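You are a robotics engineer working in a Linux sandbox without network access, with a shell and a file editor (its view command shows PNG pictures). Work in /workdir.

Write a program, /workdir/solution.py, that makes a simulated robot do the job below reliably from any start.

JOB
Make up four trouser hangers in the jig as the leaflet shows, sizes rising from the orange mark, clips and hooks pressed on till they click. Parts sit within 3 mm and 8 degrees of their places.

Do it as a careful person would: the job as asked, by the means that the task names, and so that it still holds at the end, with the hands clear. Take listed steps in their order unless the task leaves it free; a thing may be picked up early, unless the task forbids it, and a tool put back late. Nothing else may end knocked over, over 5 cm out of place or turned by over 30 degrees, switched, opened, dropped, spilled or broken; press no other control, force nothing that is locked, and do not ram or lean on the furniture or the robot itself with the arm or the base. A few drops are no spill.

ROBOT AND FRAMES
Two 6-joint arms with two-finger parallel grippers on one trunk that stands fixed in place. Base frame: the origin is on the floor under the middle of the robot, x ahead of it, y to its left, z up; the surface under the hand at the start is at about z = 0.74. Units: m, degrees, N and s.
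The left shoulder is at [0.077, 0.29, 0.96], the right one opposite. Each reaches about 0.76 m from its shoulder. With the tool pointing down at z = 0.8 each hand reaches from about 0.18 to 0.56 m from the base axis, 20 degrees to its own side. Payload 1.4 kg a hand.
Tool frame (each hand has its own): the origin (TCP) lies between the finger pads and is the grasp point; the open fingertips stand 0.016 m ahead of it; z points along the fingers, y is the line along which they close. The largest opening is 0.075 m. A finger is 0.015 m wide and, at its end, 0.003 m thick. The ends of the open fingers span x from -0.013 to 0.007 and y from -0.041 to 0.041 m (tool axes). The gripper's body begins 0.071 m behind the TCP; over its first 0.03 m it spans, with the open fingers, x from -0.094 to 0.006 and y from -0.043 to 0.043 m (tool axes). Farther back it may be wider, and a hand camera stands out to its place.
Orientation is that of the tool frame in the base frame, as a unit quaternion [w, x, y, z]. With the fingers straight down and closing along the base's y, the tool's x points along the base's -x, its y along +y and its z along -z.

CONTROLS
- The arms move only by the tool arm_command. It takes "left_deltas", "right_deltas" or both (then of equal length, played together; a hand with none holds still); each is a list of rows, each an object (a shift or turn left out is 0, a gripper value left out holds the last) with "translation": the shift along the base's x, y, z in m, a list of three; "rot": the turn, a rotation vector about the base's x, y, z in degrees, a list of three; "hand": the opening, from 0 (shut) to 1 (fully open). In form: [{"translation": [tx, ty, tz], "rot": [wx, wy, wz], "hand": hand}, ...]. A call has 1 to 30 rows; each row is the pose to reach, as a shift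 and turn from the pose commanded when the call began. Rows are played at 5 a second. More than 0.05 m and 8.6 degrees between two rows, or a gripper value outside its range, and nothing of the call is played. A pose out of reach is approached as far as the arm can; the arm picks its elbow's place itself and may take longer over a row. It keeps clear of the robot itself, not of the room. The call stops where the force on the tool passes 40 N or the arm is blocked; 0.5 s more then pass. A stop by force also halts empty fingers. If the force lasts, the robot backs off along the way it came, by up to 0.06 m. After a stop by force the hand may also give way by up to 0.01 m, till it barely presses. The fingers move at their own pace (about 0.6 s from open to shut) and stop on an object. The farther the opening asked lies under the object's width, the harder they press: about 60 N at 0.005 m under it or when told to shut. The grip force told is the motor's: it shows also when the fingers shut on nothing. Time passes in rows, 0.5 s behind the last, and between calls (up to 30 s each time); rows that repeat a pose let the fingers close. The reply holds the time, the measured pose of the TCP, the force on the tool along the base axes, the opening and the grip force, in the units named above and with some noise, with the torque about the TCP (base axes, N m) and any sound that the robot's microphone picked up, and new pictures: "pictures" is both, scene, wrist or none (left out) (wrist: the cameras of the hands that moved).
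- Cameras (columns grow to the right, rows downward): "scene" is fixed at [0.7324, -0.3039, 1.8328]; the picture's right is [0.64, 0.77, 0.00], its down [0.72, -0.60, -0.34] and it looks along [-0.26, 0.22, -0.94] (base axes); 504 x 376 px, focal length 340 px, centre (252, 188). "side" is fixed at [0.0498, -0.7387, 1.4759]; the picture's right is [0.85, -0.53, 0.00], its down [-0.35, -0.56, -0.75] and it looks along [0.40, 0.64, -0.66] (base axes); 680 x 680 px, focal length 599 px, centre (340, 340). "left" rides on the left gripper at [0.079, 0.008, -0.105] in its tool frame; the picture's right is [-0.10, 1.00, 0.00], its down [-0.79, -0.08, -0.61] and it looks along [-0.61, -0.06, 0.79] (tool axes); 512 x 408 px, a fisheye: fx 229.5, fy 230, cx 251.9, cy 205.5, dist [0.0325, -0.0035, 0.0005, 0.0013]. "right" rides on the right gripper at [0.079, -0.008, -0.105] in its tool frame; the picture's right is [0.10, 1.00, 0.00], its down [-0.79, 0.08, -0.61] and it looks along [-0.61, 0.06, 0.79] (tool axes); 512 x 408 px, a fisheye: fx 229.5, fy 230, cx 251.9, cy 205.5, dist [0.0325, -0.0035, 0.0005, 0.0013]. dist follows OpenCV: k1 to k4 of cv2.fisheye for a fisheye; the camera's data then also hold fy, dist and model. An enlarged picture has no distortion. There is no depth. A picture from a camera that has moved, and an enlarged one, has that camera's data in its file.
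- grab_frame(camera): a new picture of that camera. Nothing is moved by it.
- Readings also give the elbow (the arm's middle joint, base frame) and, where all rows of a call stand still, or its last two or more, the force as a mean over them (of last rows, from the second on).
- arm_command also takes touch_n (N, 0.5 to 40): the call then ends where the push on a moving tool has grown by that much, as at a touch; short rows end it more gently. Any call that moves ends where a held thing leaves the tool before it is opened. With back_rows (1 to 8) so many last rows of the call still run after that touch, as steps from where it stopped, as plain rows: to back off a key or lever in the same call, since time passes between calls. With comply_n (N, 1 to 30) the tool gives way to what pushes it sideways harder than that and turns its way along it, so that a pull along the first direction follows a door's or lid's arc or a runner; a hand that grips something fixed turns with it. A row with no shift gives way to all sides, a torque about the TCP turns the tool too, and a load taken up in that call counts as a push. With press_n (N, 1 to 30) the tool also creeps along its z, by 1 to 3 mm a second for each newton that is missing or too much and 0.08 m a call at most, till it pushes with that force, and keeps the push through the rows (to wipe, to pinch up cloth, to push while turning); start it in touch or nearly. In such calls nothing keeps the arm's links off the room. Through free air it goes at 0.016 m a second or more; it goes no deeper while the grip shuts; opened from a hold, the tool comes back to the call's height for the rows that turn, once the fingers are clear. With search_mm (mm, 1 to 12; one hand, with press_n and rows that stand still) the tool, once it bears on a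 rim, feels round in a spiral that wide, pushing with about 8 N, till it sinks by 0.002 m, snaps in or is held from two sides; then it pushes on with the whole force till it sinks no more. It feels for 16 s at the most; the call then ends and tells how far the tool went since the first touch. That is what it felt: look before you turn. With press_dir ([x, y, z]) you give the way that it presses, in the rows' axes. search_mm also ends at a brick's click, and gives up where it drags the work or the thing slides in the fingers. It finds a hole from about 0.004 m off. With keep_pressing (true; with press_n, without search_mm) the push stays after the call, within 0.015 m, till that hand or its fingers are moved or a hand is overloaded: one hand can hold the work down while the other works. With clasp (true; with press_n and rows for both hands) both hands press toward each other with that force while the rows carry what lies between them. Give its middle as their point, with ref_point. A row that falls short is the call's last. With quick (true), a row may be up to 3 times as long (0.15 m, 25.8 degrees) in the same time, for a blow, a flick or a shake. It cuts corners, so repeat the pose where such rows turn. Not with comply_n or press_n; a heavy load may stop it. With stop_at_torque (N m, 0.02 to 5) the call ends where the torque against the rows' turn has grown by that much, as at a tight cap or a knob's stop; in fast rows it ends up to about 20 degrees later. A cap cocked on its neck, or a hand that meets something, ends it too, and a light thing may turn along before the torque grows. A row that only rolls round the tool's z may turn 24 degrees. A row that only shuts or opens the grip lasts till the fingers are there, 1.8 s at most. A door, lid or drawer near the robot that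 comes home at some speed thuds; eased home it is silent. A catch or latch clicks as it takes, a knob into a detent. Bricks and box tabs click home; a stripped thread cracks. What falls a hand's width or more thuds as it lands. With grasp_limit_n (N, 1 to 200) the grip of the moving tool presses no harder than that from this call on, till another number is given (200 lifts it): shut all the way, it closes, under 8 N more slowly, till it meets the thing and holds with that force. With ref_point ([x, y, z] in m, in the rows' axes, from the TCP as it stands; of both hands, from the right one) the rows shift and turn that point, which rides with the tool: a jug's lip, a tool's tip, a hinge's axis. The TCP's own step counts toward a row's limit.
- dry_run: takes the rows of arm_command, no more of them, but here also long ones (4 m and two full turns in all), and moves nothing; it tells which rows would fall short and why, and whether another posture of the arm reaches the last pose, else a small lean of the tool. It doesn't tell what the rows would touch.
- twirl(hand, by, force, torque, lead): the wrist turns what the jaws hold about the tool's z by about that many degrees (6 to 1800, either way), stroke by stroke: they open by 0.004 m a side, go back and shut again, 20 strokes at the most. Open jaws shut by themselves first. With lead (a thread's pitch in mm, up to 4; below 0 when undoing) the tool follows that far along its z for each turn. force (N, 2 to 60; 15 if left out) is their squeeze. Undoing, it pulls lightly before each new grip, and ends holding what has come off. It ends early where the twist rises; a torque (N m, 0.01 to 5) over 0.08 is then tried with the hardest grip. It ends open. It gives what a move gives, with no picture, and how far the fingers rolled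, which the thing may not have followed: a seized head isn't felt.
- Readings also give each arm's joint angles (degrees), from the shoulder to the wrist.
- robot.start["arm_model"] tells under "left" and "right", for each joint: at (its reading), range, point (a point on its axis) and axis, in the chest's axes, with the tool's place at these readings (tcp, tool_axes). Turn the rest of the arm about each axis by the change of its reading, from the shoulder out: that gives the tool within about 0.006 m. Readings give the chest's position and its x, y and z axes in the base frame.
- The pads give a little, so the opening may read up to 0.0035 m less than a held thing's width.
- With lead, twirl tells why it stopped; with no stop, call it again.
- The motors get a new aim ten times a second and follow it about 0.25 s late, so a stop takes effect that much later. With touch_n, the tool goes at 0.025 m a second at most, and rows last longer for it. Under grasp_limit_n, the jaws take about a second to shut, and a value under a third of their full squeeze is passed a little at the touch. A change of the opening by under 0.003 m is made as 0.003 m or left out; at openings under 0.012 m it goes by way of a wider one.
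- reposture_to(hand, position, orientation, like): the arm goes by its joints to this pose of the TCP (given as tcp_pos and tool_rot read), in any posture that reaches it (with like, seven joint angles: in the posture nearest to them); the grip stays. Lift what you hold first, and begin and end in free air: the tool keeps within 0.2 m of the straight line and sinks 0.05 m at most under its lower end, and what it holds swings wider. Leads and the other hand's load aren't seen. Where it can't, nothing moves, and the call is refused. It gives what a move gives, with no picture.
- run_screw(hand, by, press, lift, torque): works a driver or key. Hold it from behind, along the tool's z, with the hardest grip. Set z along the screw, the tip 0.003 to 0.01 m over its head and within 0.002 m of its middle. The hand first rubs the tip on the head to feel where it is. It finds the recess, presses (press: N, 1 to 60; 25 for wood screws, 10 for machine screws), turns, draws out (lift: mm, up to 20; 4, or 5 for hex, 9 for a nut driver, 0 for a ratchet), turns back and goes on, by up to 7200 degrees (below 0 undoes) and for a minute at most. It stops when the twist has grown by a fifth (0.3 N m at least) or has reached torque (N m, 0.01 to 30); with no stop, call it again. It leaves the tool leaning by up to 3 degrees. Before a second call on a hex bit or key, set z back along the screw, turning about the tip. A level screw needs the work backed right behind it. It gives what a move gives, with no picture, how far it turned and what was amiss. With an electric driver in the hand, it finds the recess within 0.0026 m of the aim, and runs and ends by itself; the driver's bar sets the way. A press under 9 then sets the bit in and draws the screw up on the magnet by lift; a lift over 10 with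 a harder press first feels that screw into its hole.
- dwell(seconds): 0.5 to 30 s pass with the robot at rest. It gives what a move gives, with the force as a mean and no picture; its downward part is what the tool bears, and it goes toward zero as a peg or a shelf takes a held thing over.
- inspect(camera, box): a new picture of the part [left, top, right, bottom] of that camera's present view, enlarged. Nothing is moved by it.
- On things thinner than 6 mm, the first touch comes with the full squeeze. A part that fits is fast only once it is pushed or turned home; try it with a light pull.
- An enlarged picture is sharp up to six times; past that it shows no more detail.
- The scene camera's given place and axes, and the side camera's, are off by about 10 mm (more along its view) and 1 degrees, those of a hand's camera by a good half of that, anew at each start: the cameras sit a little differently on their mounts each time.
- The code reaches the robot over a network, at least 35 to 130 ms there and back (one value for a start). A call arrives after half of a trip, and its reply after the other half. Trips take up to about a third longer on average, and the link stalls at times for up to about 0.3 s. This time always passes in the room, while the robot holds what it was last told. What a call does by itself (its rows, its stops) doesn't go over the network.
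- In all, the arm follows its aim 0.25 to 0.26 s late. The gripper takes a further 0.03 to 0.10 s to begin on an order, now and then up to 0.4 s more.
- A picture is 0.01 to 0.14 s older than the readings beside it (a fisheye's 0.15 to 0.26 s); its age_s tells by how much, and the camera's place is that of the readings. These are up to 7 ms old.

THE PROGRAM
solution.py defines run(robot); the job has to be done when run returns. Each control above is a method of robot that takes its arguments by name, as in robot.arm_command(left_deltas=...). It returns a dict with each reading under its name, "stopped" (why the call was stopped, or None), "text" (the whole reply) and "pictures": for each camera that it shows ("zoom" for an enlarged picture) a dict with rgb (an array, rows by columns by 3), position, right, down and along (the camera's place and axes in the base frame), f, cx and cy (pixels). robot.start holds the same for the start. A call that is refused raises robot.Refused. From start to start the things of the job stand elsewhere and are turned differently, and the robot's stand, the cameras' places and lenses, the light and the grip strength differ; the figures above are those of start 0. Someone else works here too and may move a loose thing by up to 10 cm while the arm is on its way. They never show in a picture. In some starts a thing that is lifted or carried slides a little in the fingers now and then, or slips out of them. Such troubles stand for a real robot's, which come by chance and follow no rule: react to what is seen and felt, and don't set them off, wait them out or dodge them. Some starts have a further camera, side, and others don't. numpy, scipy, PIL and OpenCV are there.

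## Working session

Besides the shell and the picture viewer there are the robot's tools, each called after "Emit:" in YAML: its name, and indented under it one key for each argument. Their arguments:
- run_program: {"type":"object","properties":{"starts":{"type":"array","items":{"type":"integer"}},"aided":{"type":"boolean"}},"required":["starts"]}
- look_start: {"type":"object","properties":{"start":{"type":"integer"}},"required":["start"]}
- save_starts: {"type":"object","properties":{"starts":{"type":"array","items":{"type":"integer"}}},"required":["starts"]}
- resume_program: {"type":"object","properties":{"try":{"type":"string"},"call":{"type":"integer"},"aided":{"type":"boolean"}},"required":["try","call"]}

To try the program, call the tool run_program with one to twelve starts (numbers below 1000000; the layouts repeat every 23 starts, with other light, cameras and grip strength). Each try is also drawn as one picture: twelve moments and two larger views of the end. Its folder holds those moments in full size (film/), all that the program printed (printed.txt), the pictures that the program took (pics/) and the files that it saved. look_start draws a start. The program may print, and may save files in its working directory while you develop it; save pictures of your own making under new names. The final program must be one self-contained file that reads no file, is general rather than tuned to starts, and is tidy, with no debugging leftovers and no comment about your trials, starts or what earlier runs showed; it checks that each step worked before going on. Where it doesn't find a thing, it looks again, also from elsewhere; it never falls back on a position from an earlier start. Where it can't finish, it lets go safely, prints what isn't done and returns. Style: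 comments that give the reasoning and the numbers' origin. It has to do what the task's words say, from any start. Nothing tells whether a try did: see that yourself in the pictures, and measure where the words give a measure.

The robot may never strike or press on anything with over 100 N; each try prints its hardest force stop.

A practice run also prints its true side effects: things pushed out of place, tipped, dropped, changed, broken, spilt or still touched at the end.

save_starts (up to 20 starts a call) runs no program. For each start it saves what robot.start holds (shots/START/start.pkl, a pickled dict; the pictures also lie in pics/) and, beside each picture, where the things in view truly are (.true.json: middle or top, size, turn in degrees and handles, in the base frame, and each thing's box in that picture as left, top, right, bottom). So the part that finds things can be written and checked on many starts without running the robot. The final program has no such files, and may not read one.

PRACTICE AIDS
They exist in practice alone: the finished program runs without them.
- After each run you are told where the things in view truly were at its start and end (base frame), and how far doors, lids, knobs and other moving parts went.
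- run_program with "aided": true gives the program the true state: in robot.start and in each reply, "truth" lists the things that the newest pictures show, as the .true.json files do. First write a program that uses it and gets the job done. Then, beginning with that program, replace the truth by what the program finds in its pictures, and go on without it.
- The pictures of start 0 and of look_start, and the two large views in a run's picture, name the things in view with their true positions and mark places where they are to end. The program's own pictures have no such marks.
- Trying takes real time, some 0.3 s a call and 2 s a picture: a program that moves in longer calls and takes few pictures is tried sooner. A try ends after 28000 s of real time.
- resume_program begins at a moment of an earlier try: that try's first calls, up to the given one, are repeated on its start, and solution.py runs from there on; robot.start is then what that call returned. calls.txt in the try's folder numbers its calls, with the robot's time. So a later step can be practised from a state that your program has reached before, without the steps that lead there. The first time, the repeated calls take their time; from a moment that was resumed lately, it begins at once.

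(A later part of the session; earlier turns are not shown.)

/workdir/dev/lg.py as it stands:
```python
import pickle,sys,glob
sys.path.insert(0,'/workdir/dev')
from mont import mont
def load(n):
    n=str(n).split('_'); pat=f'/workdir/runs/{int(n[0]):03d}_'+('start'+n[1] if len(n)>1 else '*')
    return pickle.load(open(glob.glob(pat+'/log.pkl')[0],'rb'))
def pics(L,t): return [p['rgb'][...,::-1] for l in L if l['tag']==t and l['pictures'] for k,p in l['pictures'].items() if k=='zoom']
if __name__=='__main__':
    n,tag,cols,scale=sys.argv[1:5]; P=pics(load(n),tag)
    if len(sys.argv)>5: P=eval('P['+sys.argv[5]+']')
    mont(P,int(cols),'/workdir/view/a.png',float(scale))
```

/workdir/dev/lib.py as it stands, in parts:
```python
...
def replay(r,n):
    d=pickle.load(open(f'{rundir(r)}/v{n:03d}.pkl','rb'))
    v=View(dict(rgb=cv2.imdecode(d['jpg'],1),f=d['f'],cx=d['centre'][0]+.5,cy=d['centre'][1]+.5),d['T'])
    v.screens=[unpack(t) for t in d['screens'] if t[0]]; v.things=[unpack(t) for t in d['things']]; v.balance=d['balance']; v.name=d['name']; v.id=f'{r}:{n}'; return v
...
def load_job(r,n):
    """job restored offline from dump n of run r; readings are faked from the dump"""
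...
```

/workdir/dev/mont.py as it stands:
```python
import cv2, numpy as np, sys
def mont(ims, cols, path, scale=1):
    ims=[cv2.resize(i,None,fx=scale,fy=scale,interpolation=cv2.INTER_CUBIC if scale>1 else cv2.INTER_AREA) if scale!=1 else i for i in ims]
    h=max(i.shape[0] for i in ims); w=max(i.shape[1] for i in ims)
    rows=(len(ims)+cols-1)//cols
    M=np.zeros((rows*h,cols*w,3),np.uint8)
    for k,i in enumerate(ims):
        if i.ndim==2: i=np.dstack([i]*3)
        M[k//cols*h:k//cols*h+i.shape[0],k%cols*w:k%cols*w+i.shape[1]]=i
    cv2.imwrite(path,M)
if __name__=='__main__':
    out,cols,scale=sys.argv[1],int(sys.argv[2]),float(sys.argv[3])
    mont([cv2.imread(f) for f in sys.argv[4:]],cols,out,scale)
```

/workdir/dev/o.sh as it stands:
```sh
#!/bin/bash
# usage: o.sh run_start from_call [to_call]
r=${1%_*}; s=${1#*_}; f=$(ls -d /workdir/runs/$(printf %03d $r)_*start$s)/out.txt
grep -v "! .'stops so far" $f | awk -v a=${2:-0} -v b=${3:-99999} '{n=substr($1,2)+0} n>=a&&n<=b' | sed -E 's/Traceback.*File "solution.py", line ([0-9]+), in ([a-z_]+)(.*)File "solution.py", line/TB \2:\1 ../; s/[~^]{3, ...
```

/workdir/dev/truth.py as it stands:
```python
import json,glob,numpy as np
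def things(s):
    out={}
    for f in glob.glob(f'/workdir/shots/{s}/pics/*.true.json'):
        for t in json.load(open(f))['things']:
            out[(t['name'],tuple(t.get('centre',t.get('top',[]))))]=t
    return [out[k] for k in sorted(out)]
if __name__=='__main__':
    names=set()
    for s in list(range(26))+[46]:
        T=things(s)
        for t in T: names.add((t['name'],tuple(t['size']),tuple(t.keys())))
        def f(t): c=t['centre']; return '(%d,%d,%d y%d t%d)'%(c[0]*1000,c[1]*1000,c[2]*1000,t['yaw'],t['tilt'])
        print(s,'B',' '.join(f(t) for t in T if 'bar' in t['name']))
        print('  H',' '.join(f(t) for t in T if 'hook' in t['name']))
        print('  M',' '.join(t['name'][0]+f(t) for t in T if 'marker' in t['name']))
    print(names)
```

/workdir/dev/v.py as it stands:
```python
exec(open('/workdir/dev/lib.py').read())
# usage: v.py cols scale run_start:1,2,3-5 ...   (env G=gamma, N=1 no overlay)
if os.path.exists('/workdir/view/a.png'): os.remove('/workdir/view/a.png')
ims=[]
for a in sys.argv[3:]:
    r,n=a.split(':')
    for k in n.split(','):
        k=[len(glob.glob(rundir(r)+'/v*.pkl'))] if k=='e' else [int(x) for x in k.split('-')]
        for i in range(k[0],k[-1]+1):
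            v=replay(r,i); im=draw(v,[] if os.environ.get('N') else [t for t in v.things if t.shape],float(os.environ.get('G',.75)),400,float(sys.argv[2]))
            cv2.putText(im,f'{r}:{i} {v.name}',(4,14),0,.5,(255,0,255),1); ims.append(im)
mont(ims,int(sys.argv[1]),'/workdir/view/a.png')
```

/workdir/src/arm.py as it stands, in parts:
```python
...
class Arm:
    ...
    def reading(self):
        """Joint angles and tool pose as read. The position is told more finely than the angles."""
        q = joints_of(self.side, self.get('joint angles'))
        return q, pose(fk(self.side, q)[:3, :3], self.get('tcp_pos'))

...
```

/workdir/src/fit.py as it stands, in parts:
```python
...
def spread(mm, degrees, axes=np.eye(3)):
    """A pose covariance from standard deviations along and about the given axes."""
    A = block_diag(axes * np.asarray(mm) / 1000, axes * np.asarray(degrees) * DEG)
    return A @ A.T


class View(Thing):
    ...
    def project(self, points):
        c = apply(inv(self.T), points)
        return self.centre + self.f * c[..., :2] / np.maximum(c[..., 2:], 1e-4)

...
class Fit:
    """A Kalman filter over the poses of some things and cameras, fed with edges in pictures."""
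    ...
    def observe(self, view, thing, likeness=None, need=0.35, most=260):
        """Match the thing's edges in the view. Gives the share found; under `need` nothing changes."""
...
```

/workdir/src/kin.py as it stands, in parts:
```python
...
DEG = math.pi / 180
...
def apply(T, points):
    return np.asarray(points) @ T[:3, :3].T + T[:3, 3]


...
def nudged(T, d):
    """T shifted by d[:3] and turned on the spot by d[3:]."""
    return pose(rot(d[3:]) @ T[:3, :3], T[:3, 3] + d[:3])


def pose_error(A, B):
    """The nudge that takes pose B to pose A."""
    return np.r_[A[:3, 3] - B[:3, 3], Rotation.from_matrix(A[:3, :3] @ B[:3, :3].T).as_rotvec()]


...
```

```bash
cd /workdir && cat src/fit.py | sed -n 1,260p
```

```text
# ---------------------------------------------------------------- shapes
def box(x, y, z):
    return [(a, b, c) for a in x for b in y for c in z]


def lathe(profile, sides=24, at=(0, 0)):
    turn = np.arange(sides) * 2 * math.pi / sides
    return [(at[0] + r * math.cos(a), at[1] + r * math.sin(a), z) for r, z in profile for a in turn]


class Shape:
    """A rigid thing as a union of convex pieces (corner lists in mm), with points along its edges."""

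    def __init__(self, pieces, step=1.0, fuzz=0.15):
        self.fuzz = fuzz / 1000
        self.pieces = [np.asarray(p, float) / 1000 for p in pieces]
        planes, rows = [], []
        for corners in self.pieces:
            hull = ConvexHull(corners)
            eq = hull.equations
            planes.append(eq[np.unique(eq.round(5) + 0.0, axis=0, return_index=True)[1]])
            for i, m in np.ndindex(hull.neighbors.shape):
                j = hull.neighbors[i, m]
                if i < j and eq[i, :3] @ eq[j, :3] < 0.9995:
                    a, b = corners[np.delete(hull.simplices[i], m)]
                    length = norm(b - a)
                    n = max(1, round(length * 1000 / step))
                    rows += [(*(a + (b - a) * (t + 0.5) / n), *((b - a) / length), *eq[i, :3], *eq[j, :3])
                             for t in range(n)]
        most = max(map(len, planes))
        self.planes = np.array([np.vstack([p] + [p[:1]] * (most - len(p))) for p in planes])
        self.corners = np.vstack(self.pieces)
        self.lows = np.array([p.min(0) for p in self.pieces])
        self.highs = np.array([p.max(0) for p in self.pieces])
        # Where another piece covers one of an edge's two faces it is a joint and shows nothing.
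        rows = np.array(rows)
        aside = 2e-4 * (rows[:, 6:9] - rows[:, 9:12])
        rows = rows[~(self.holds(rows[:, :3] + aside) | self.holds(rows[:, :3] - aside))]
        self.points, self.along = rows[:, :3], rows[:, 3:6]
        self.faces = rows[:, 6:12].reshape(-1, 2, 3)
        self.sharp = (self.faces[:, 0] * self.faces[:, 1]).sum(1) < 0.72
        self.telltale = np.ones(len(rows), bool)

    def holds(self, points):
        inside = np.zeros(len(points), bool)
        for planes in self.planes:
            inside |= (points @ planes[:, :3].T + planes[:, 3]).max(1) < -1e-6
        return inside

    def first_hit(self, eye, points, shrink=0.0):
        """Where each ray from the eye first meets the shape (1: at its point, inf: never)."""
        rays = points - eye
        rays = np.where(np.abs(rays) < 1e-9, 1e-9, rays)
        a = (self.lows - eye)[None] / rays[:, None]
        b = (self.highs - eye)[None] / rays[:, None]
        ray, piece = np.nonzero(np.minimum(a, b).max(2) <= np.maximum(a, b).min(2))
        room = (-(self.planes[..., :3] @ eye + self.planes[..., 3]) - shrink)[piece]
        rate = np.einsum('nfk,nk->nf', self.planes[piece, :, :3], rays[ray])
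        rate = np.where(np.abs(rate) < 1e-12, 1e-12, rate)
        enter = np.where(rate < 0, room / rate, -np.inf).max(1)
        leave = np.where(rate > 0, room / rate, np.inf).min(1)
        hit = (enter < leave) & (enter > 0)
        first = np.full(len(points), np.inf)
        np.minimum.at(first, ray[hit], enter[hit])
        return first


# ---------------------------------------------------------------- fitting shapes to pictures
class Thing:
    """A shape (or a camera) at a pose T, with the covariance of a shift and a turn in world axes."""

    def __init__(self, shape, T, cov=None):
        self.shape, self.T = shape, T
        self.cov = np.zeros((6, 6)) if cov is None else cov


def spread(mm, degrees, axes=np.eye(3)):
    """A pose covariance from standard deviations along and about the given axes."""
    A = block_diag(axes * np.asarray(mm) / 1000, axes * np.asarray(degrees) * DEG)
    return A @ A.T


class View(Thing):
    """An enlarged picture: a pinhole camera whose pixel centres lie at half coordinates."""

    def __init__(self, picture, T, cov=None):
        super().__init__(None, T, cov)
        self.f, self.centre = picture['f'], np.array([picture['cx'], picture['cy']]) - 0.5
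        self.raw = np.asarray(picture['rgb'], np.float32)
        self.rgb = cv2.GaussianBlur(self.raw, (0, 0), 0.9)
        self.size = np.array(self.rgb.shape[1::-1])
        self.dx = cv2.Sobel(self.rgb, -1, 1, 0, scale=1 / 8)
        self.dy = cv2.Sobel(self.rgb, -1, 0, 1, scale=1 / 8)
        self.grain = float(np.median(np.abs(self.dx.mean(2)))) + 0.05
        self.screens = []

    def project(self, points):
        c = apply(inv(self.T), points)
        return self.centre + self.f * c[..., :2] / np.maximum(c[..., 2:], 1e-4)

    def inside(self, pixels, margin=3):
        return np.all((pixels > margin) & (pixels < self.size - 1 - margin), -1)

    def sample(self, image, pixels):
        pixels = np.asarray(pixels, np.float32)
        if pixels.ndim == 2:
            return self.sample(image, pixels[None])[0]
        return cv2.remap(image, pixels[..., 0], pixels[..., 1], cv2.INTER_LINEAR, borderMode=cv2.BORDER_REPLICATE)

    def hidden(self, points, but=None):
        out = np.zeros(len(points), bool)
        for screen in self.screens:
            if screen is not but:
                back = inv(screen.T)
                out |= screen.shape.first_hit(apply(back, self.T[:3, 3]), apply(back, points), 3e-4) < 0.995
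        return out

    def edges(self, thing, most):
        """Visible edge points of a thing: place, outward normal of the sight plane, is it outline."""
        s, eye = thing.shape, apply(inv(thing.T), self.T[:3, 3])
        facing = np.einsum('esk,ek->es', s.faces, eye - s.points) > 0
        ids = np.nonzero((facing[:, 0] != facing[:, 1]) | (facing.all(1) & s.sharp))[0]
        ids = ids[self.inside(self.project(apply(thing.T, s.points[ids])))]
        ids = thinned(ids, 2 * most)
        sight = s.points[ids] - eye
        far = norm(sight, axis=1)
        out = np.cross(s.along[ids], sight)
        across = norm(out, axis=1) + 1e-12
        out *= (np.where((out * s.faces[ids].sum(1)).sum(1) < 0, -1, 1) / across)[:, None]
        points = apply(thing.T, s.points[ids])
        seen = (s.first_hit(eye, s.points[ids], 5e-5) > 1 - 3e-4 / far) & (across > 0.3 * far)
        keep = thinned(np.nonzero(seen & ~self.hidden(points, thing))[0], most)
        outline = np.isinf(s.first_hit(eye, s.points[ids[keep]] + 4e-4 * out[keep]))
        return points[keep], out[keep] @ thing.T[:3, :3].T, outline, ids[keep]

    def steps_across(self, pixels, normals, reach, outline, likeness, keep=6):
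        """The strongest colour steps along each normal: their offsets in pixels, and weights 0..1."""
        offsets = np.arange(-reach - 3, reach + 4)
        line = pixels[:, None] + offsets[None, :, None] * normals[:, None]
        dx, dy, rgb = (self.sample(image, line) for image in (self.dx, self.dy, self.rgb))
        nx, ny = normals[:, 0, None, None], normals[:, 1, None, None]
        across = np.sqrt(((dx * nx + dy * ny) ** 2).mean(2))
        along = ((dy * nx - dx * ny) ** 2).mean(2)[:, 3:-3]
        a, b, c = across[:, 2:-4], across[:, 3:-3], across[:, 4:-2]
        # A real edge is a narrow peak; a shadow's soft border is as steep three pixels off.
        narrow = np.maximum(b - 0.7 * np.minimum(across[:, :-6], across[:, 6:]), 0) ** 2
        floor = (4 * self.grain + 0.012 * rgb[:, 3:-3].mean(2)) ** 2
        weight = narrow / (narrow + floor) * (b * b / (b * b + along + 1e-9)) ** 5
        weight *= (b >= a) & (b > c) & self.inside(line[:, 3:-3], 1)
        if likeness:
            like = likeness(rgb[:, 1:-5], rgb[:, 5:-1])
            weight *= np.where(outline[:, None], like, 0.6)
        place = offsets[3:-3] + np.clip(0.5 * (a - c) / np.minimum(a - 2 * b + c, -1e-6), -0.5, 0.5)
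        best = np.argsort(-weight, 1)[:, :keep]
        return np.take_along_axis(place, best, 1), np.take_along_axis(weight, best, 1)


def thinned(ids, most):
    return ids if len(ids) <= most else ids[np.linspace(0, len(ids) - 1, most).astype(int)]


class Fit:
    """A Kalman filter over the poses of some things and cameras, fed with edges in pictures."""

    DRAWS = np.random.default_rng(0).normal(size=(1500, 6)) * np.linspace(0, 1, 1500)[:, None] ** 0.2 * 1.4

    def __init__(self, *things):
        self.things = list(things)
        self.cov = block_diag(*(t.cov for t in things))

    def observe(self, view, thing, likeness=None, need=0.35, most=260):
        """Match the thing's edges in the view. Gives the share found; under `need` nothing changes."""
        before = [t.T for t in self.things]
        thing.prior = thing.T, thing.cov, view.T, view.cov  #D
        state, quality, self.support = np.zeros(len(self.cov)), 0.0, 0.0
        slots = [self.things.index(t) if t in self.things else None for t in (view, thing)]
        for attempt in range(3):
            points, out, outline, ids = view.edges(thing, most)
            if len(points) < 12:
                quality = 0.0
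                break
            depth = (points - view.T[:3, 3]) @ view.T[:3, 2]
            normals = out @ view.T[:3, :2]
            flat = norm(normals, axis=1)
            scale = view.f / depth / flat
            J = np.zeros((len(points), len(state)))
            for slot, t, sign in zip(slots, (view, thing), (-1, 1)):
                if slot is not None:
                    rates = np.hstack([out, np.cross(points - t.T[:3, 3], out)])
                    J[:, 6 * slot:6 * slot + 6] = sign * scale[:, None] * rates
            # Only six directions of the state move this thing in this view: work in those, whitened.
            values, vectors = np.linalg.eigh(self.cov)
            root = vectors * np.sqrt(np.maximum(values, 0))
            basis = root @ np.linalg.svd(J @ root, full_matrices=False)[2][:6].T
            A = J @ basis
            doubt = np.percentile(norm(A, axis=1), 85)
            sigma = math.hypot(0.7, thing.shape.fuzz * np.median(scale))
            reach = int(np.clip(3 * doubt if attempt == 0 else 0, 4 * sigma + 3, 90))
            place, weight = view.steps_across(view.project(points), normals / flat[:, None], reach, outline,
                                              likeness, 3 + reach // 8)
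            place = place + (J @ state)[:, None]
            share = min(1.0, 40 / len(points))
            if attempt == 0:
                blur = max(sigma, doubt / 3)
                tries = self.best_draws(A, place, weight, blur, share, reach)
                blurs = np.geomspace(blur, sigma, 9)
            else:
                tries = np.linalg.lstsq(A, J @ state, rcond=1e-9)[0][None]
                blurs = np.geomspace(2 * sigma, sigma, 5)
            z, found, trust = self.settle(tries, A, place, weight, blurs, share)
            moved = np.abs(A @ z - J @ state).max()
            state = basis @ z
            quality = float(found[outline].mean() if likeness and outline.sum() > 11 else found.mean())
            for k, t in enumerate(self.things):
                t.T = nudged(before[k], state[6 * k:6 * k + 6])
            if moved < 2 and (attempt or reach < 12):
                break
        if quality < need:
            for t, T in zip(self.things, before):
                t.T = T
            return quality
        left = np.linalg.inv(np.eye(6) + A.T @ (A * trust[:, None]))
        self.cov = self.cov - basis @ (np.eye(6) - left) @ basis.T
        self.support = found[thing.shape.telltale[ids]].sum() / (thing.shape.telltale[ids].sum() + 2)
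        for k, t in enumerate(self.things):
            t.cov = self.cov[6 * k:6 * k + 6, 6 * k:6 * k + 6]
        return quality

    def best_draws(self, A, place, weight, blur, share, reach):
        """Of many poses drawn from the prior, those whose edges lie best on the picture's."""
        grid = np.arange(-reach - 1, reach + 2)
        table = np.log(0.15 + (weight[..., None] * np.exp(-0.5 * ((grid - place[..., None]) / blur) ** 2)).max(1))
        cells = np.clip(np.rint(self.DRAWS @ A.T).astype(int) + reach + 1, 0, len(grid) - 1)
        score = share * table[np.arange(len(A)), cells].sum(1) - 0.25 * (self.DRAWS ** 2).sum(1)
        return self.DRAWS[np.r_[0, np.argsort(-score)[:19]]]

    @staticmethod
    def settle(tries, A, place, weight, blurs, share):
        """Soft matching with a shrinking tolerance from each try; gives the best outcome."""
        for blur in [*blurs, blurs[-1], blurs[-1]]:
            near = weight * np.exp(-0.5 * ((place - (tries @ A.T)[..., None]) / (1.3 * blur)) ** 2)
            total = near.sum(2) + 1e-9
            trust = share * total / (total + 0.15) / blur ** 2
            H = np.eye(6) + (A.T * trust[:, None]) @ A
            tries = np.linalg.solve(H, ((trust * (near * place).sum(2) / total) @ A)[..., None])[..., 0]
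        found = near.max(2)
        k = np.argmax(share * np.log(0.15 + found).sum(1) - 0.5 * (tries ** 2).sum(1))
        return tries[k], found[k], trust[k]
```

```bash
cd /workdir && W=170 dev/o.sh 35_179 890 1012 | grep -v -E "press|hop" | cut -c1-170 | head -70
```

```text
c893 p165 closed 0.0134 0.015 [0.1 0.2 -1.3 -0 0.1 0] [0.8 0.6 0.2]
c896 p165 held hook [69 65] [-1.7 -0.9 0.5] [1.6 0.7 -0.7]
c896 p166 step fit 1.5 R hold[0 0 27] w15 y-88 l-30 t0
c899 p166 jig right 0.63 [-5.3 -0.4 0.2 -0.1 -0.2 0.1] 15
c900 p167 jig right 0.63 [-5.3 -0.4 0.2 -0.1 -0.2 0.1] 15
c901 p168 NOTE jig again 0.53 [4.7 1 -0 0.1 0.2 -0]
c901 p169 TROUBLE the board has shifted aim<fit
c902 p169 held hook [63 62] [-0.2 0.2 1.3] [-0.8 -0.1 -0.6]
c903 p170 step fit 3.8 R hold[0 0 27] w15 y-87 l-31 t0
c905 p170 jig right 0.18 [0 0 0 0 0 0] 0
c906 p171 jig right 0.17 [0 0 0 0 0 0] 0
c907 p172 NOTE jig again 0.27 [10.8 27.7 -2 0.2 -0.3 2.3]
c908 p173 held hook [63 64] [0.1 -0.2 0] [0.6 -0.2 -0.1]
c909 p174 target red marker [4 5] [0 0 0] [0 0 0]
c909 p175 TROUBLE the red marker is not seen in its seat aim<fit
c910 p175 held hook [63 64] [0.1 -0.1 -0.3] [0.5 -0 -0.2]
c911 p176 === red marker
c915 p176 TROUBLE a hook had to be let go anyhow put_aside
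c919 p176 candidate hook 0.57
c921 p176 examine hook [58 58] [-0.5 -0.1 -1.1] at [20.5 -254.4 4.9] [1 0 -0.1] -1.6
c923 p177 examine red marker [69] [-4.7 0.5 0.7] at [85.4 0.5 69.7] [0 -0 1] 57.4
c923 p178 === hook 4
c925 p178 examine hook [65 67] [0.2 1.5 -0.5] at [20.7 -253 4.4] [1 0 -0.1] -2.1
c925 p179 route pass 8.8 R hold[0 0 27] w15 y-75 l14 t0
c927 p179 pre hook [57 58] [0.3 -2 0.6] [-0.4 0.6 -0.6]
c931 p180 closed 0.0134 0.015 [1.2 -0.7 0 -0.2 0.2 0.4] [-0.4 0.2 2.3]
c933 p180 held hook [60 60] [-0.2 0.6 0.3] [-0.2 0.5 0.6]
c933 p181 step pass 9.1 L hold[0 20 72] w4
c936 p181 offer hook [66 64] [-0.2 -0.6 0.1] [-0.2 0.8 -1.1]
c939 p182 closed 0.0026 0.004 [-0.7 0 -1.3 -0 -0 0.2] [-0.4 -0.3 0.4]
c942 p182 held hook [67 68] [1 0.5 1.2] [-0.9 -1.1 0.7]
c942 p183 step pass 5.9 R hold[0 0 27] w15
c946 p183 offer hook [57 57] [-1.9 1.4 -1.8] [0.2 0.6 0.4]
c951 p184 closed 0.0134 0.015 [0.1 0.3 -1 0 -0.2 -0.2] [-0.1 0.2 0.5]
c954 p184 held hook [63 63] [-0.1 0.2 -0] [-1.7 0.5 1.9]
c954 p185 step fit 3.4 R hold[0 0 27] w15 y87 l50 t0
c956 p185 ! ['stopped in (right hand): the held thing left the tool
c956 p185 TROUBLE the right arm was stopped (stopped in row 5 (right hand): the held thing left the tool; the commanded pose is now the measured one) follow<travel<travel
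c961 p185 candidate hook 0.57
c963 p185 examine hook [58 58] [0.3 -0.8 -1] at [3.7 -187.9 5.3] [1 0 -0.1] -2.7
c965 p186 examine hook [59 61] [-0.1 0.2 -0.9] at [3.6 -187.7 4.4] [1 0 -0.1] -2.8
c965 p187 route pass 8.8 R hold[0 0 27] w15 y-2 l29 t0
c967 p187 pre hook [54 53] [0.9 0.1 0.6] [-0.6 0.5 -0.5]
c970 p188 closed 0.0134 0.015 [-0 0.4 0.6 -0.1 -0.2 -0.2] [0.1 -0.1 1.4]
c972 p188 held hook [57 58] [-0.8 0.1 0] [-0.4 1.1 -0.2]
c972 p189 step pass 8.4 L hold[0 11 90] w4
c975 p189 offer hook [65 64] [-0.2 -1.5 0.4] [0.2 0.4 -1.3]
c980 p190 closed 0.0029 0.004 [-0.2 -0.6 -0.4 -0.5 0.2 -0.1] [0.7 -0.8 0.7]
c983 p190 held hook [64 57] [0.7 1.2 1.7] [0.8 -1.1 -0.9]
c983 p191 step pass 4.4 R hold[0 0 27] w15
c987 p191 offer hook [57 56] [-2.8 1.3 -2] [0.3 1.1 1.7]
c991 p192 closed 0.0134 0.015 [0.3 -0.2 -1 0.4 0.1 0] [-0.5 -0.4 0.3]
c994 p192 held hook [62 57] [-1.1 -1.5 0.6] [-0.6 -0.6 -0.2]
c994 p193 step fit 1.5 R hold[0 0 27] w15 y-90 l-30 t0
c997 p193 jig right 0.15 [0 0 0 0 0 0] 0
c998 p194 jig right 0.19 [0 0 0 0 0 0] 0
c999 p195 NOTE jig again 0.24 [7.7 18.1 0.5 0.1 -0.5 0.4]
c1000 p196 held hook [66 66] [-0 0 0] [0.5 0.5 -0.5]
c1001 p197 target red marker [0 0] [0 0 0] [0 0 0]
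c1001 p198 TROUBLE the red marker is not seen in its seat aim<fit
c1002 p198 held hook [66 56] [-0 -0.1 0] [0.3 0 -0.3]
c1003 p199 === red marker
c1007 p199 TROUBLE a hook had to be let go anyhow put_aside
c1011 p199 candidate hook 0.55
```

```bash
cd /workdir && python3 dev/v.py 3 0.6 35_179:166,168,170,172,193,195
```

```text
(no output)
```

View /workdir/view/a.png

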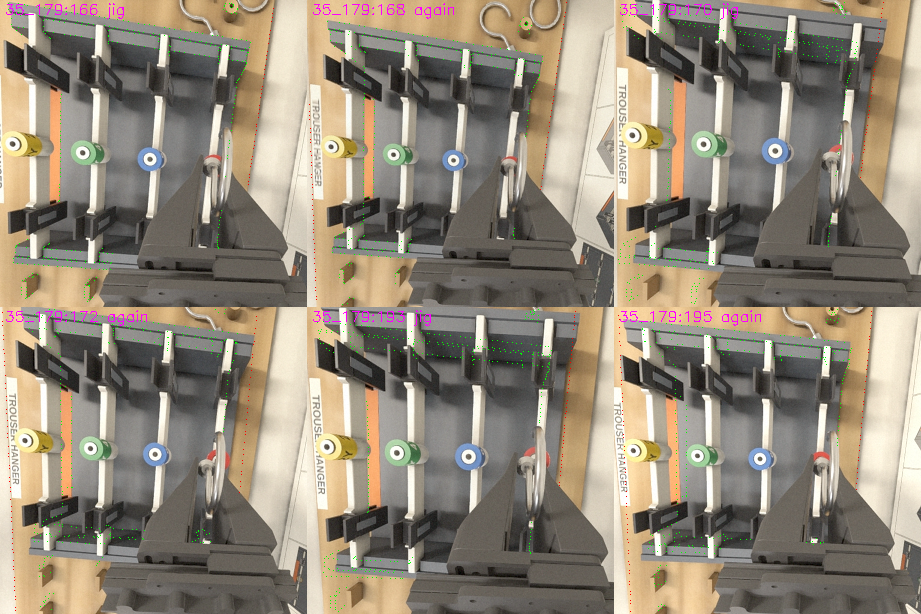

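```bash
cd /workdir && cat dev/lib.py | head -70; sed -n '897,906p' runs/035_start179/calls.txt | cut -c1-250; cat exp/dbg.py | head -90
```

```text
import sys,time,pickle,glob
sys.path.insert(0,'/workdir/dev')
from lg import *
from truth import things
import os
for _f in 'kin fit parts arm survey plan route cell job main'.split():
    if os.path.exists(f'/workdir/src/{_f}.py'): exec(compile(open(f'/workdir/src/{_f}.py').read(),_f+'.py','exec'))
np.set_printoptions(precision=2,suppress=True,linewidth=170)
U=np.array([1000,1000,1000,57.3,57.3,57.3])
def draw(v,things,gamma=.7,most=900,scale=1):
    im=np.ascontiguousarray((255*(v.raw[...,::-1].clip(0,255)/255)**gamma).astype(np.uint8))
    if scale!=1: im=cv2.resize(im,None,fx=scale,fy=scale,interpolation=cv2.INTER_CUBIC)
    for t in things:
        P,o,ol,_=v.edges(t,most)
        for u,k in zip((v.project(P)+.5)*scale,ol): im[int(u[1]),int(u[0])]=(0,0,255) if k else (0,255,0)
    return im
SH=dict(JIG=JIG,BAR=BAR,CLIP=CLIP,MARKER=MARKER,HOOK=HOOK,F0=FINGERS[0],F1=FINGERS[1],PALM=PALM)
def rundir(r):
    a,b=r.split('_'); return glob.glob(f'/workdir/runs/{int(a):03d}_*start{b}')[0]
def unpack(t):
    K={k.name:k for k in KINDS}; o=Part(K[t[1]],t[2],t[3]) if t[1] else Thing(SH.get(t[0]),t[2],t[3]); o.prior0=t[4]; return o
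def replay(r,n):
    d=pickle.load(open(f'{rundir(r)}/v{n:03d}.pkl','rb'))
    v=View(dict(rgb=cv2.imdecode(d['jpg'],1),f=d['f'],cx=d['centre'][0]+.5,cy=d['centre'][1]+.5),d['T'])
    v.screens=[unpack(t) for t in d['screens'] if t[0]]; v.things=[unpack(t) for t in d['things']]; v.balance=d['balance']; v.name=d['name']; v.id=f'{r}:{n}'; return v
def replays(runs,names=None,kind=None):
    for r in runs:
        for f in sorted(glob.glob(rundir(r)+'/v*.pkl')):
            d=pickle.load(open(f,'rb'))
            if (not names or d['name'] in names) and (not kind or (d['things'] and kind in (d['things'][0][1] or ''))): yield replay(r,int(f[-7:-4]))
from mont import mont
def load_job(r,n):
    """job restored offline from dump n of run r; readings are faked from the dump"""
    import types
    d=pickle.load(open(f'{rundir(r)}/d{n:04d}.pkl','rb')); st={}
    for s,q,g in zip(('left','right'),d['q'],d['gaps']):
        sg=-1 if s=='left' else 1; a=q/DEG
        st[s+'_joint angles']=[sg*a[0],a[1],0,a[2],a[3],sg*a[4]+90,sg*a[5]]; st[s+'_tcp_pos']=fk(s,q)[:3,3]; st[s+'_finger_gap']=g
    src=open('/workdir/exp/dbg.py').read(); exec(src[src.index('def restore'):src.index('def final_look')],globals())
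    job=restore(types.SimpleNamespace(start=st),d); return job,job.seats[d['seat']]
_s=open('/workdir/exp/dbg.py').read(); exec(_s[_s.index('def desc'):_s.index('_call=')])
import json
def hand_views(r,job,lo,hi):
    """calibrated views of the program's own zoom pictures, by picture file number"""
    for f in sorted(glob.glob(rundir(r)+'/pics/*_zoom.json'),key=lambda f:int(os.path.basename(f).split('_')[0])):
        n=int(os.path.basename(f).split('_')[0])
        if lo<=n<=hi:
            p=json.load(open(f)); p['rgb']=cv2.imread(f[:-4]+'png')[...,::-1].copy(); C=camera_pose(p)
            o=[]
            for a in job.arms:
                T=C@inv(a.nominal_mount); q=ik(a.side,T)
                if leeway(q)>-3 and p.get('camera',a.side)==a.side: o.append((a,q))
            for a,q in o:
                v=View(p,a.true_pose(q)@a.mount(),spread(1,.25)); v.screens=a.hand_things(a.true_pose(q)); v.balance=a.balance; v.n=n; v.arm=a; yield v
897 1570.9 s arm_command
898 1575.4 s arm_command
899 1575.8 s inspect
900 1576.3 s inspect
901 1576.8 s inspect
902 1577.3 s inspect
903 1578.3 s arm_command
904 1579.8 s arm_command
905 1580.2 s inspect
906 1580.7 s inspect


import re, pickle, time, traceback, sys
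NP=[0]; CALLS=[0]; T00=time.time(); KEEP=[]
np.set_printoptions(precision=1,suppress=True,linewidth=170,legacy='1.25')
U=np.array([1000,1000,1000,57.3,57.3,57.3])
def who():
    f=sys._getframe(2); n=[]
    while f and len(n)<2:
        if f.f_code.co_name not in('refit','watch'): n.append(f.f_code.co_name)
        f=f.f_back
    return {'check_grip':'held','pick':'pre','hand_over':'offer','aim':'target','fit':'after'}.get(n[0],n[0])
def say(*a,tag=0):
    if tag==1: a=(who(),)+a[1:]
    if tag==2: a=a+('<'.join(f.name for f in traceback.extract_tb(a[1].__traceback__)[::-1]),)
    with open('out.txt','a') as f: f.write(f'c{CALLS[0]} p{NP[0]+1} '+' '.join(' '.join(str(x) for x in a).split()).replace('[ ','[').replace(' ]',']').replace('. ',' ').replace('.]',']').replace(', ',' ')+'\n')
def desc(g):
    h=f"{g.arm.side[0].upper()} hold{np.round(g.hold.centre*1000)} w{g.hold.width*1000:.0f}"
    if g.T is None: return h
    T=g.T; return h+' y%d l%d t%d'%(math.atan2(-T[0,1],T[1,1])/DEG,math.atan2(-T[2,0],-T[2,2])/DEG,math.asin(T[2,1])/DEG)
_call=Link.call
def _logged(s,name,**k):
    r=_call(s,name,**k); CALLS[0]+=1
    extra=[t for t in r['text'].split('\n') if t and not t.startswith(('left_','right_','chest','time','left joints','right joints')) and 'times; it' not in t and 'stops so far' not in t and 'since the first touch' not in t and 'it sank and bears' not in t and 'hardest press' not in t]
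    if extra and name not in('grab_frame','dry_run'): say('  !',re.sub(r'hand out of reach, approached as far as the arm can: |rows? [-0-9, ]+:?|the arm would |; the commanded pose.*|\(the readings are from.*','',str(extra))[:200])
    return r
Link.call=_logged
def shot(v,things,name):
    NP[0]+=1; name=name or who()
    names={id(v):k for k,v in dict(JIG=JIG,BAR=BAR,CLIP=CLIP,MARKER=MARKER,HOOK=HOOK,F0=FINGERS[0],F1=FINGERS[1],PALM=PALM).items()}
    pack=lambda t:(names.get(id(t.shape)),getattr(getattr(t,'kind',None),'name',None),t.T.copy(),t.cov.copy(),getattr(t,'prior',None))
    pickle.dump(dict(name=name,call=CALLS[0],jpg=cv2.imencode('.jpg',v.raw.clip(0,255).astype(np.uint8),[1,97,cv2.IMWRITE_JPEG_SAMPLING_FACTOR,cv2.IMWRITE_JPEG_SAMPLING_FACTOR_444])[1],T=v.T,f=v.f,centre=v.centre,things=[pack(t) for t in things],screens=[pack(t) for t in v.screens if t not in things],balance=getattr(v,'balance',None)),open(f'v{NP[0]:03d}.pkl','wb'))
def dump(job,seat):
    ix=lambda p:job.parts.index(p) if p in job.parts else None
    pickle.dump(dict(jig=job.jig,scene=job.scene,floor=job.floor,parts=[(p.kind.name,{k:v for k,v in vars(p).items() if k not in('kind','shape','prior')}) for p in job.parts],
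        seat=job.seats.index(seat),seats=[ix(s.part) for s in job.seats],q=[a.reading()[0] for a in job.arms],gaps=[a.get('finger_gap') for a in job.arms],
        lenses={c:{**{k:v for k,v in p.items() if k!='rgb'},'shape':p['rgb'].shape} for c,p in job.link.lenses.items()},
        arms=[({k:v for k,v in vars(a).items() if k not in('link','load','held')},a.load and (ix(a.load),a.load.kind.holds.index(a.held.hold),a.held.T,a.held.grip,a.held.opening)) for a in job.arms]),open(f'd{CALLS[0]:04d}.pkl','wb'))
def restore(robot,d):
    robot.start['pictures']={c:{**p,'rgb':np.zeros(p['shape'],np.uint8)} for c,p in d['lenses'].items()}
    job=Job(robot); K={k.name:k for k in KINDS}; job.jig,job.scene,job.floor=d['jig'],d['scene'],d['floor']
    for n,v in d['parts']: p=Part(K[n],v['T']); vars(p).update(v); job.parts.append(p)
    job.seats=seats_of(job.jig)
    for s,i in zip(job.seats,d['seats']): s.part=None if i is None else job.parts[i]
    for a,(v,h) in zip(job.arms,d['arms']):
        vars(a).update(v)
        if h: a.load=job.parts[h[0]]; a.held=Grasp(a,a.load.kind.holds[h[1]],*h[2:],0)
    return job
def final_look(job):
    p=job.link.enlarge('scene',job.scene,apply(job.jig,box((-.115,.115),(-.13,.13),(0,.15))),.01)
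    shot(View(p,job.scene),[],'end')
if 'run' in globals(): main=run
def resumed(robot,upto=20):
    job=restore(robot,STATE)
    job.seats=job.seats[:upto]; job.fill_seats(); say('in place',job.hangers_in_place())
    job.leave(); final_look(job)
def run(robot):
    try: main(robot)
    except Exception: say('CRASH',traceback.format_exc()); print('CRASH')
    pickle.dump(KEEP,open('keep.pkl','wb'))
    say('END real %d s cpu %d s'%(time.time()-T00,time.process_time()))
```

```bash
cd /workdir/dev && cat > t179.py <<'E'
from lib import *
for n in (166,170,193):
    v=replay('35_179',n); t=v.things[0]
    print(n,'cam',v.T[:3,3]*1000, Rotation.from_matrix(v.T[:3,:3]).as_euler('ZYX',degrees=True),'f',round(v.f),v.centre,'jig',t.T[:3,3]*1000)
    if t.prior0: print('   prior cam',pose_error(t.prior0[2],v.T)*U, np.sqrt(np.diag(t.prior0[3]))*U)
for n in (896,903,911,994):
    try:
        job,seat=load_job('35_179',n); a=job.arms[1]
        print(n,'q',a.reading()[0]/DEG,'err',a.errors[6:12]/DEG,a.errors[12:16]/DEG,a.errors[16:19]*1000,a.errors[19:]/DEG, a.errors[:6]*U)
    except Exception as e: print(n,e)
E
python3 t179.py; sed -n 1,156p ../src/kin.py | sed -n '60,156p'
```

```text
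166 cam [ 546.69   26.61 1001.34] [  6.92  -3.27 172.5 ] f 304 [343.6 306.1] jig [474.07  21.04 749.  ]
   prior cam [ 5.33  0.4  -0.22  0.08  0.19 -0.09] [1.75 1.79 1.78 0.45 0.44 0.43]
170 cam [ 559.54   27.59 1009.81] [  6.96  -3.88 173.87] f 316 [351.8 298.4] jig [478.8   22.04 749.  ]
   prior cam [0. 0. 0. 0. 0. 0.] [1.76 1.8  1.79 0.45 0.44 0.43]
193 cam [ 559.06   28.43 1014.84] [  4.64  -3.1  174.37] f 326 [356.  294.1] jig [478.8   22.04 749.  ]
   prior cam [0. 0. 0. 0. 0. 0.] [1.75 1.8  1.78 0.45 0.44 0.43]
896 q [ 47.6  60.2  82.7 -45.2  -6.7  67.3] err [ 1.22 -0.31 -0.05  4.8   1.41  2.59] [ 0.04  0.02  0.34 -0.02] [15.9  -0.02 -4.36] [-0.1  -0.27] [-3.11 -2.54 -1.73 -0.05 -0.83  0.42]
903 q [ 20.3  66.4  36.9  59.6 -30.8 109.7] err [ 1.22 -0.31 -0.05  4.8   1.41  2.59] [ 0.04  0.02  0.34 -0.02] [15.9  -0.02 -4.36] [-0.1  -0.27] [-3.11 -2.54 -1.73 -0.05 -0.83  0.42]
911 q [ 20.1  71.7  28.2  65.4 -31.1 109.5] err [ 1.22 -0.31 -0.05  4.8   1.41  2.59] [ 0.04  0.02  0.34 -0.02] [15.9  -0.02 -4.36] [-0.1  -0.27] [-3.11 -2.54 -1.73 -0.05 -0.83  0.42]
994 q [-10.1  45.  136.5 -73.1 -56.5  97.7] err [ 1.22 -0.31 -0.05  4.8   1.41  2.59] [ 0.04  0.02  0.34 -0.02] [15.9  -0.02 -4.36] [-0.1  -0.27] [-3.11 -2.54 -1.73 -0.05 -0.83  0.42]

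def inv(T):
    return pose(T[:3, :3].T, -T[:3, :3].T @ T[:3, 3])


def apply(T, points):
    return np.asarray(points) @ T[:3, :3].T + T[:3, 3]


def shifted(T, by):
    T = T.copy()
    T[..., :3, 3] += by
    return T


def backed(T, distance):
    """A tool pose drawn back along its fingers."""
    return shifted(T, -distance * T[..., :3, 2])


def turned(T, R, about):
    return pose(R, about - R @ about) @ T


def nudged(T, d):
    """T shifted by d[:3] and turned on the spot by d[3:]."""
    return pose(rot(d[3:]) @ T[:3, :3], T[:3, 3] + d[:3])


def pose_error(A, B):
    """The nudge that takes pose B to pose A."""
    return np.r_[A[:3, 3] - B[:3, 3], Rotation.from_matrix(A[:3, :3] @ B[:3, :3].T).as_rotvec()]


def nearest(poses, T):
    return min(poses, key=lambda other: norm(other - T))


# ---------------------------------------------------------------- the arms' geometry
# The links' lengths and the joints' ranges (less two degrees) are those of robot.start['arm_model'].
BASE = {'left': np.array([0.06, 0.3, 0.96]), 'right': np.array([0.06, -0.3, 0.96])}
LOW = np.array([-140, -88, 17, -88, -88, -118]) * DEG
HIGH = np.array([140, 118, 175, 88, 88, 118]) * DEG


def joints_of(side, angles):
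    """The six true joints among the seven that are read, counted alike for both arms."""
    s = -1 if side == 'left' else 1
    return np.array([s * angles[0], angles[1], angles[3], angles[4], s * (angles[5] - 90), s * angles[6]]) * DEG


def chain(side, q):
    """A point on each joint's axis, the axes, and the tool's pose."""
    R1 = rz(q[0])
    p2 = BASE[side] + R1 @ [0.02, 0, 0]
    p3 = p2 + R1 @ ry(q[1]) @ [0, 0, 0.264]
    p4 = p3 + R1 @ ry(q[1] + q[2]) @ [-0.06, 0, 0.245]
    R4 = R1 @ ry(q[1] + q[2] + q[3])
    p5 = p4 + R4 @ [0, 0, 0.074]
    R = R4 @ rx(q[4]) @ rz(q[5])
    return (np.array([BASE[side], p2, p3, p4, p5, p5]),
            np.array([R1[:, 2], R1[:, 1], R1[:, 1], R1[:, 1], R4[:, 0], R[:, 2]]),
            pose(R, p5 + R @ [0.044, 0, 0.1663]))


def fk(side, q):
    return chain(side, q)[2]


def ik(side, T):
    """The joint angles for one tool pose or an array of them; NaN where out of reach."""
    R = T[..., :3, :3]
    w = T[..., :3, 3] - R @ [0.044, 0, 0.1663] - BASE[side]
    head = np.arctan2(w[..., 1], w[..., 0])
    c, s = np.cos(head)[..., None], np.sin(head)[..., None]
    ahead, aside = c * R[..., 0, :] + s * R[..., 1, :], c * R[..., 1, :] - s * R[..., 0, :]
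    pitch = np.arctan2(ahead[..., 2], R[..., 2, 2]) % (2 * math.pi)
    r = np.hypot(w[..., 0], w[..., 1]) - 0.02 - 0.074 * np.sin(pitch)
    z = w[..., 2] - 0.074 * np.cos(pitch)
    upper, fore = 0.264, math.hypot(0.06, 0.245)
    bend = (r * r + z * z - upper ** 2 - fore ** 2) / (2 * upper * fore)
    bend = np.arccos(np.where(np.abs(bend) <= 1, bend, np.nan))
    shoulder = np.arctan2(r, z) - np.arctan2(fore * np.sin(bend), upper + fore * np.cos(bend))
    elbow = bend + math.atan2(0.06, 0.245)
    return np.stack([head, shoulder, elbow, pitch - shoulder - elbow, np.arcsin(np.clip(-aside[..., 2], -1, 1)),
                     np.arctan2(aside[..., 0], aside[..., 1])], -1)


def jacobian(side, q, point):
    points, axes, _ = chain(side, q)
    return np.cross(axes, point - points).T


def leeway(q):
    """How far postures are from the nearest joint limit, in degrees. A nearly straight elbow counts a quarter."""
    return np.nan_to_num(np.minimum((q - LOW) * [1, 1, 0.25, 1, 1, 1], HIGH - q).min(-1) / DEG, nan=-90)
```

```bash
cd /workdir && python3 dev/v.py 2 1.2 35_179:166,170
```

```text
(no output)
```

View /workdir/view/a.png

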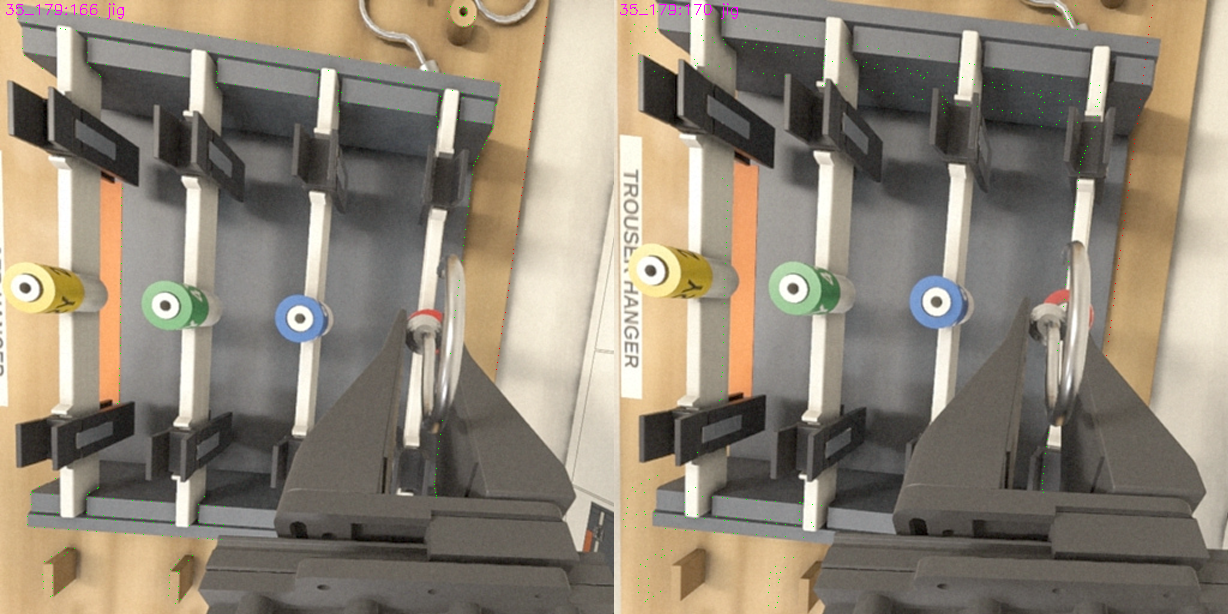

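```bash
cd /workdir/dev && cat > t179.py <<'E'
from lib import *
for n in (166,168,170,172,193):
    v=replay('35_179',n); t=v.things[0]
    print(n,Rotation.from_matrix(t.T[:3,:3]).as_euler('ZYX',degrees=True),np.linalg.det(t.T[:3,:3]),t.T[:3,3]*1000,'cam',v.T[:3,3]*1000)
    print('   ',v.project(apply(t.T,np.array([(-90,0,77),(-30,0,77),(30,0,77),(90,0,77),(90,120,49),(-90,120,49),(-90,-120,49)])/1000)).round().tolist())
E
python3 t179.py; grep -n -A8 "def levelled" ../src/*.py
```

```text
166 [0.52 0.   0.  ] 1.0 [474.07  21.04 749.  ] cam [ 546.69   26.61 1001.34]
    [[22.0, 241.0], [139.0, 254.0], [250.0, 266.0], [355.0, 278.0], [373.0, 83.0], [66.0, 34.0], [66.0, 425.0]]
168 [0.48 0.2  0.07] 1.0 [478.8   22.04 748.96] cam [ 552.02   27.01 1001.11]
    [[41.0, 246.0], [145.0, 257.0], [244.0, 268.0], [338.0, 278.0], [354.0, 104.0], [80.0, 61.0], [81.0, 409.0]]
170 [0.48 0.   0.  ] 1.0 [478.8   22.04 749.  ] cam [ 559.54   27.59 1009.81]
    [[12.0, 237.0], [129.0, 251.0], [240.0, 263.0], [345.0, 275.0], [364.0, 84.0], [61.0, 35.0], [53.0, 424.0]]
172 [ 2.78 -0.28  0.18] 1.0000000000000002 [489.62  49.76 746.99] cam [ 559.54   27.59 1009.81]
    [[54.0, 203.0], [158.0, 212.0], [257.0, 220.0], [351.0, 228.0], [360.0, 58.0], [88.0, 24.0], [94.0, 376.0]]
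193 [0.48 0.   0.  ] 1.0 [478.8   22.04 749.  ] cam [ 559.06   28.43 1014.84]
    [[26.0, 250.0], [140.0, 258.0], [249.0, 266.0], [354.0, 273.0], [366.0, 81.0], [66.0, 49.0], [70.0, 433.0]]
../src/survey.py:59:def levelled(T, z):
../src/survey.py-60-    return pose(rz(math.atan2(T[1, 0], T[0, 0])), (*T[:2, 3], z))
../src/survey.py-61-
../src/survey.py-62-
../src/survey.py-63-def darker_inside(inside, outside):
../src/survey.py-64-    """A clip is darker than what is behind it or, if it gleams beside a shadow on the wood, at least greyer."""
../src/survey.py-65-    darker, greyer = np.log((outside[..., 0] + 6) / (inside[..., 0] + 6)), sum(tints(outside)) - sum(tints(inside))
../src/survey.py-66-    return 0.15 + 0.85 * ramp(np.maximum(darker, greyer - 0.2), -0.1, 0.1)
../src/survey.py-67-
```

```bash
cd /workdir/dev && cat > t179.py <<'E'
from lib import *
from scipy.optimize import least_squares
P=np.array([(-90,0,77),(-30,0,77),(30,0,77),(-90,126,49),(-30,126,49),(30,126,49),(90,126,49),(-90,-126,49),(-30,-126,49)])/1000
obs={166:np.array([(25,287),(165,305),(300,318),(68,27),(198,51),(329,70),(451,91),(66,517),(185,525)])/1.2,
 170:(np.array([(652,269),(793,289),(936,301),(700,5),(835,18),(970,32),(1101,47),(697,515),(812,529)])-[614,0])/1.2}
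for n in obs:
    v=replay('35_179',n); t=v.things[0]; T0=v.T.copy()
    def f(d):
        v.T=nudged(T0,d); return (v.project(apply(t.T,P))-obs[n]).ravel()
    r=least_squares(f,np.zeros(6),loss='soft_l1'); f(r.x); print(n,r.x*U,np.abs(r.fun).max())
    v.cov=spread(3,1); q=Fit(v).observe(v,t,most=600); print('  ',q,pose_error(v.T,T0)*U)
E
python3 t179.py
```

```text
166 [-2.8  -0.28  4.08  0.06 -1.43  0.15] 7.014451497945288
   0.6449275387135799 [-1.56 -0.22  0.58  0.   -0.31 -0.06]
170 [ -5.79  -7.41 -20.31  -0.29   3.88  -0.26] 9.796701680301467
   0.6382381307833107 [ -7.76  -6.22 -21.95  -0.49   4.01  -0.33]
```

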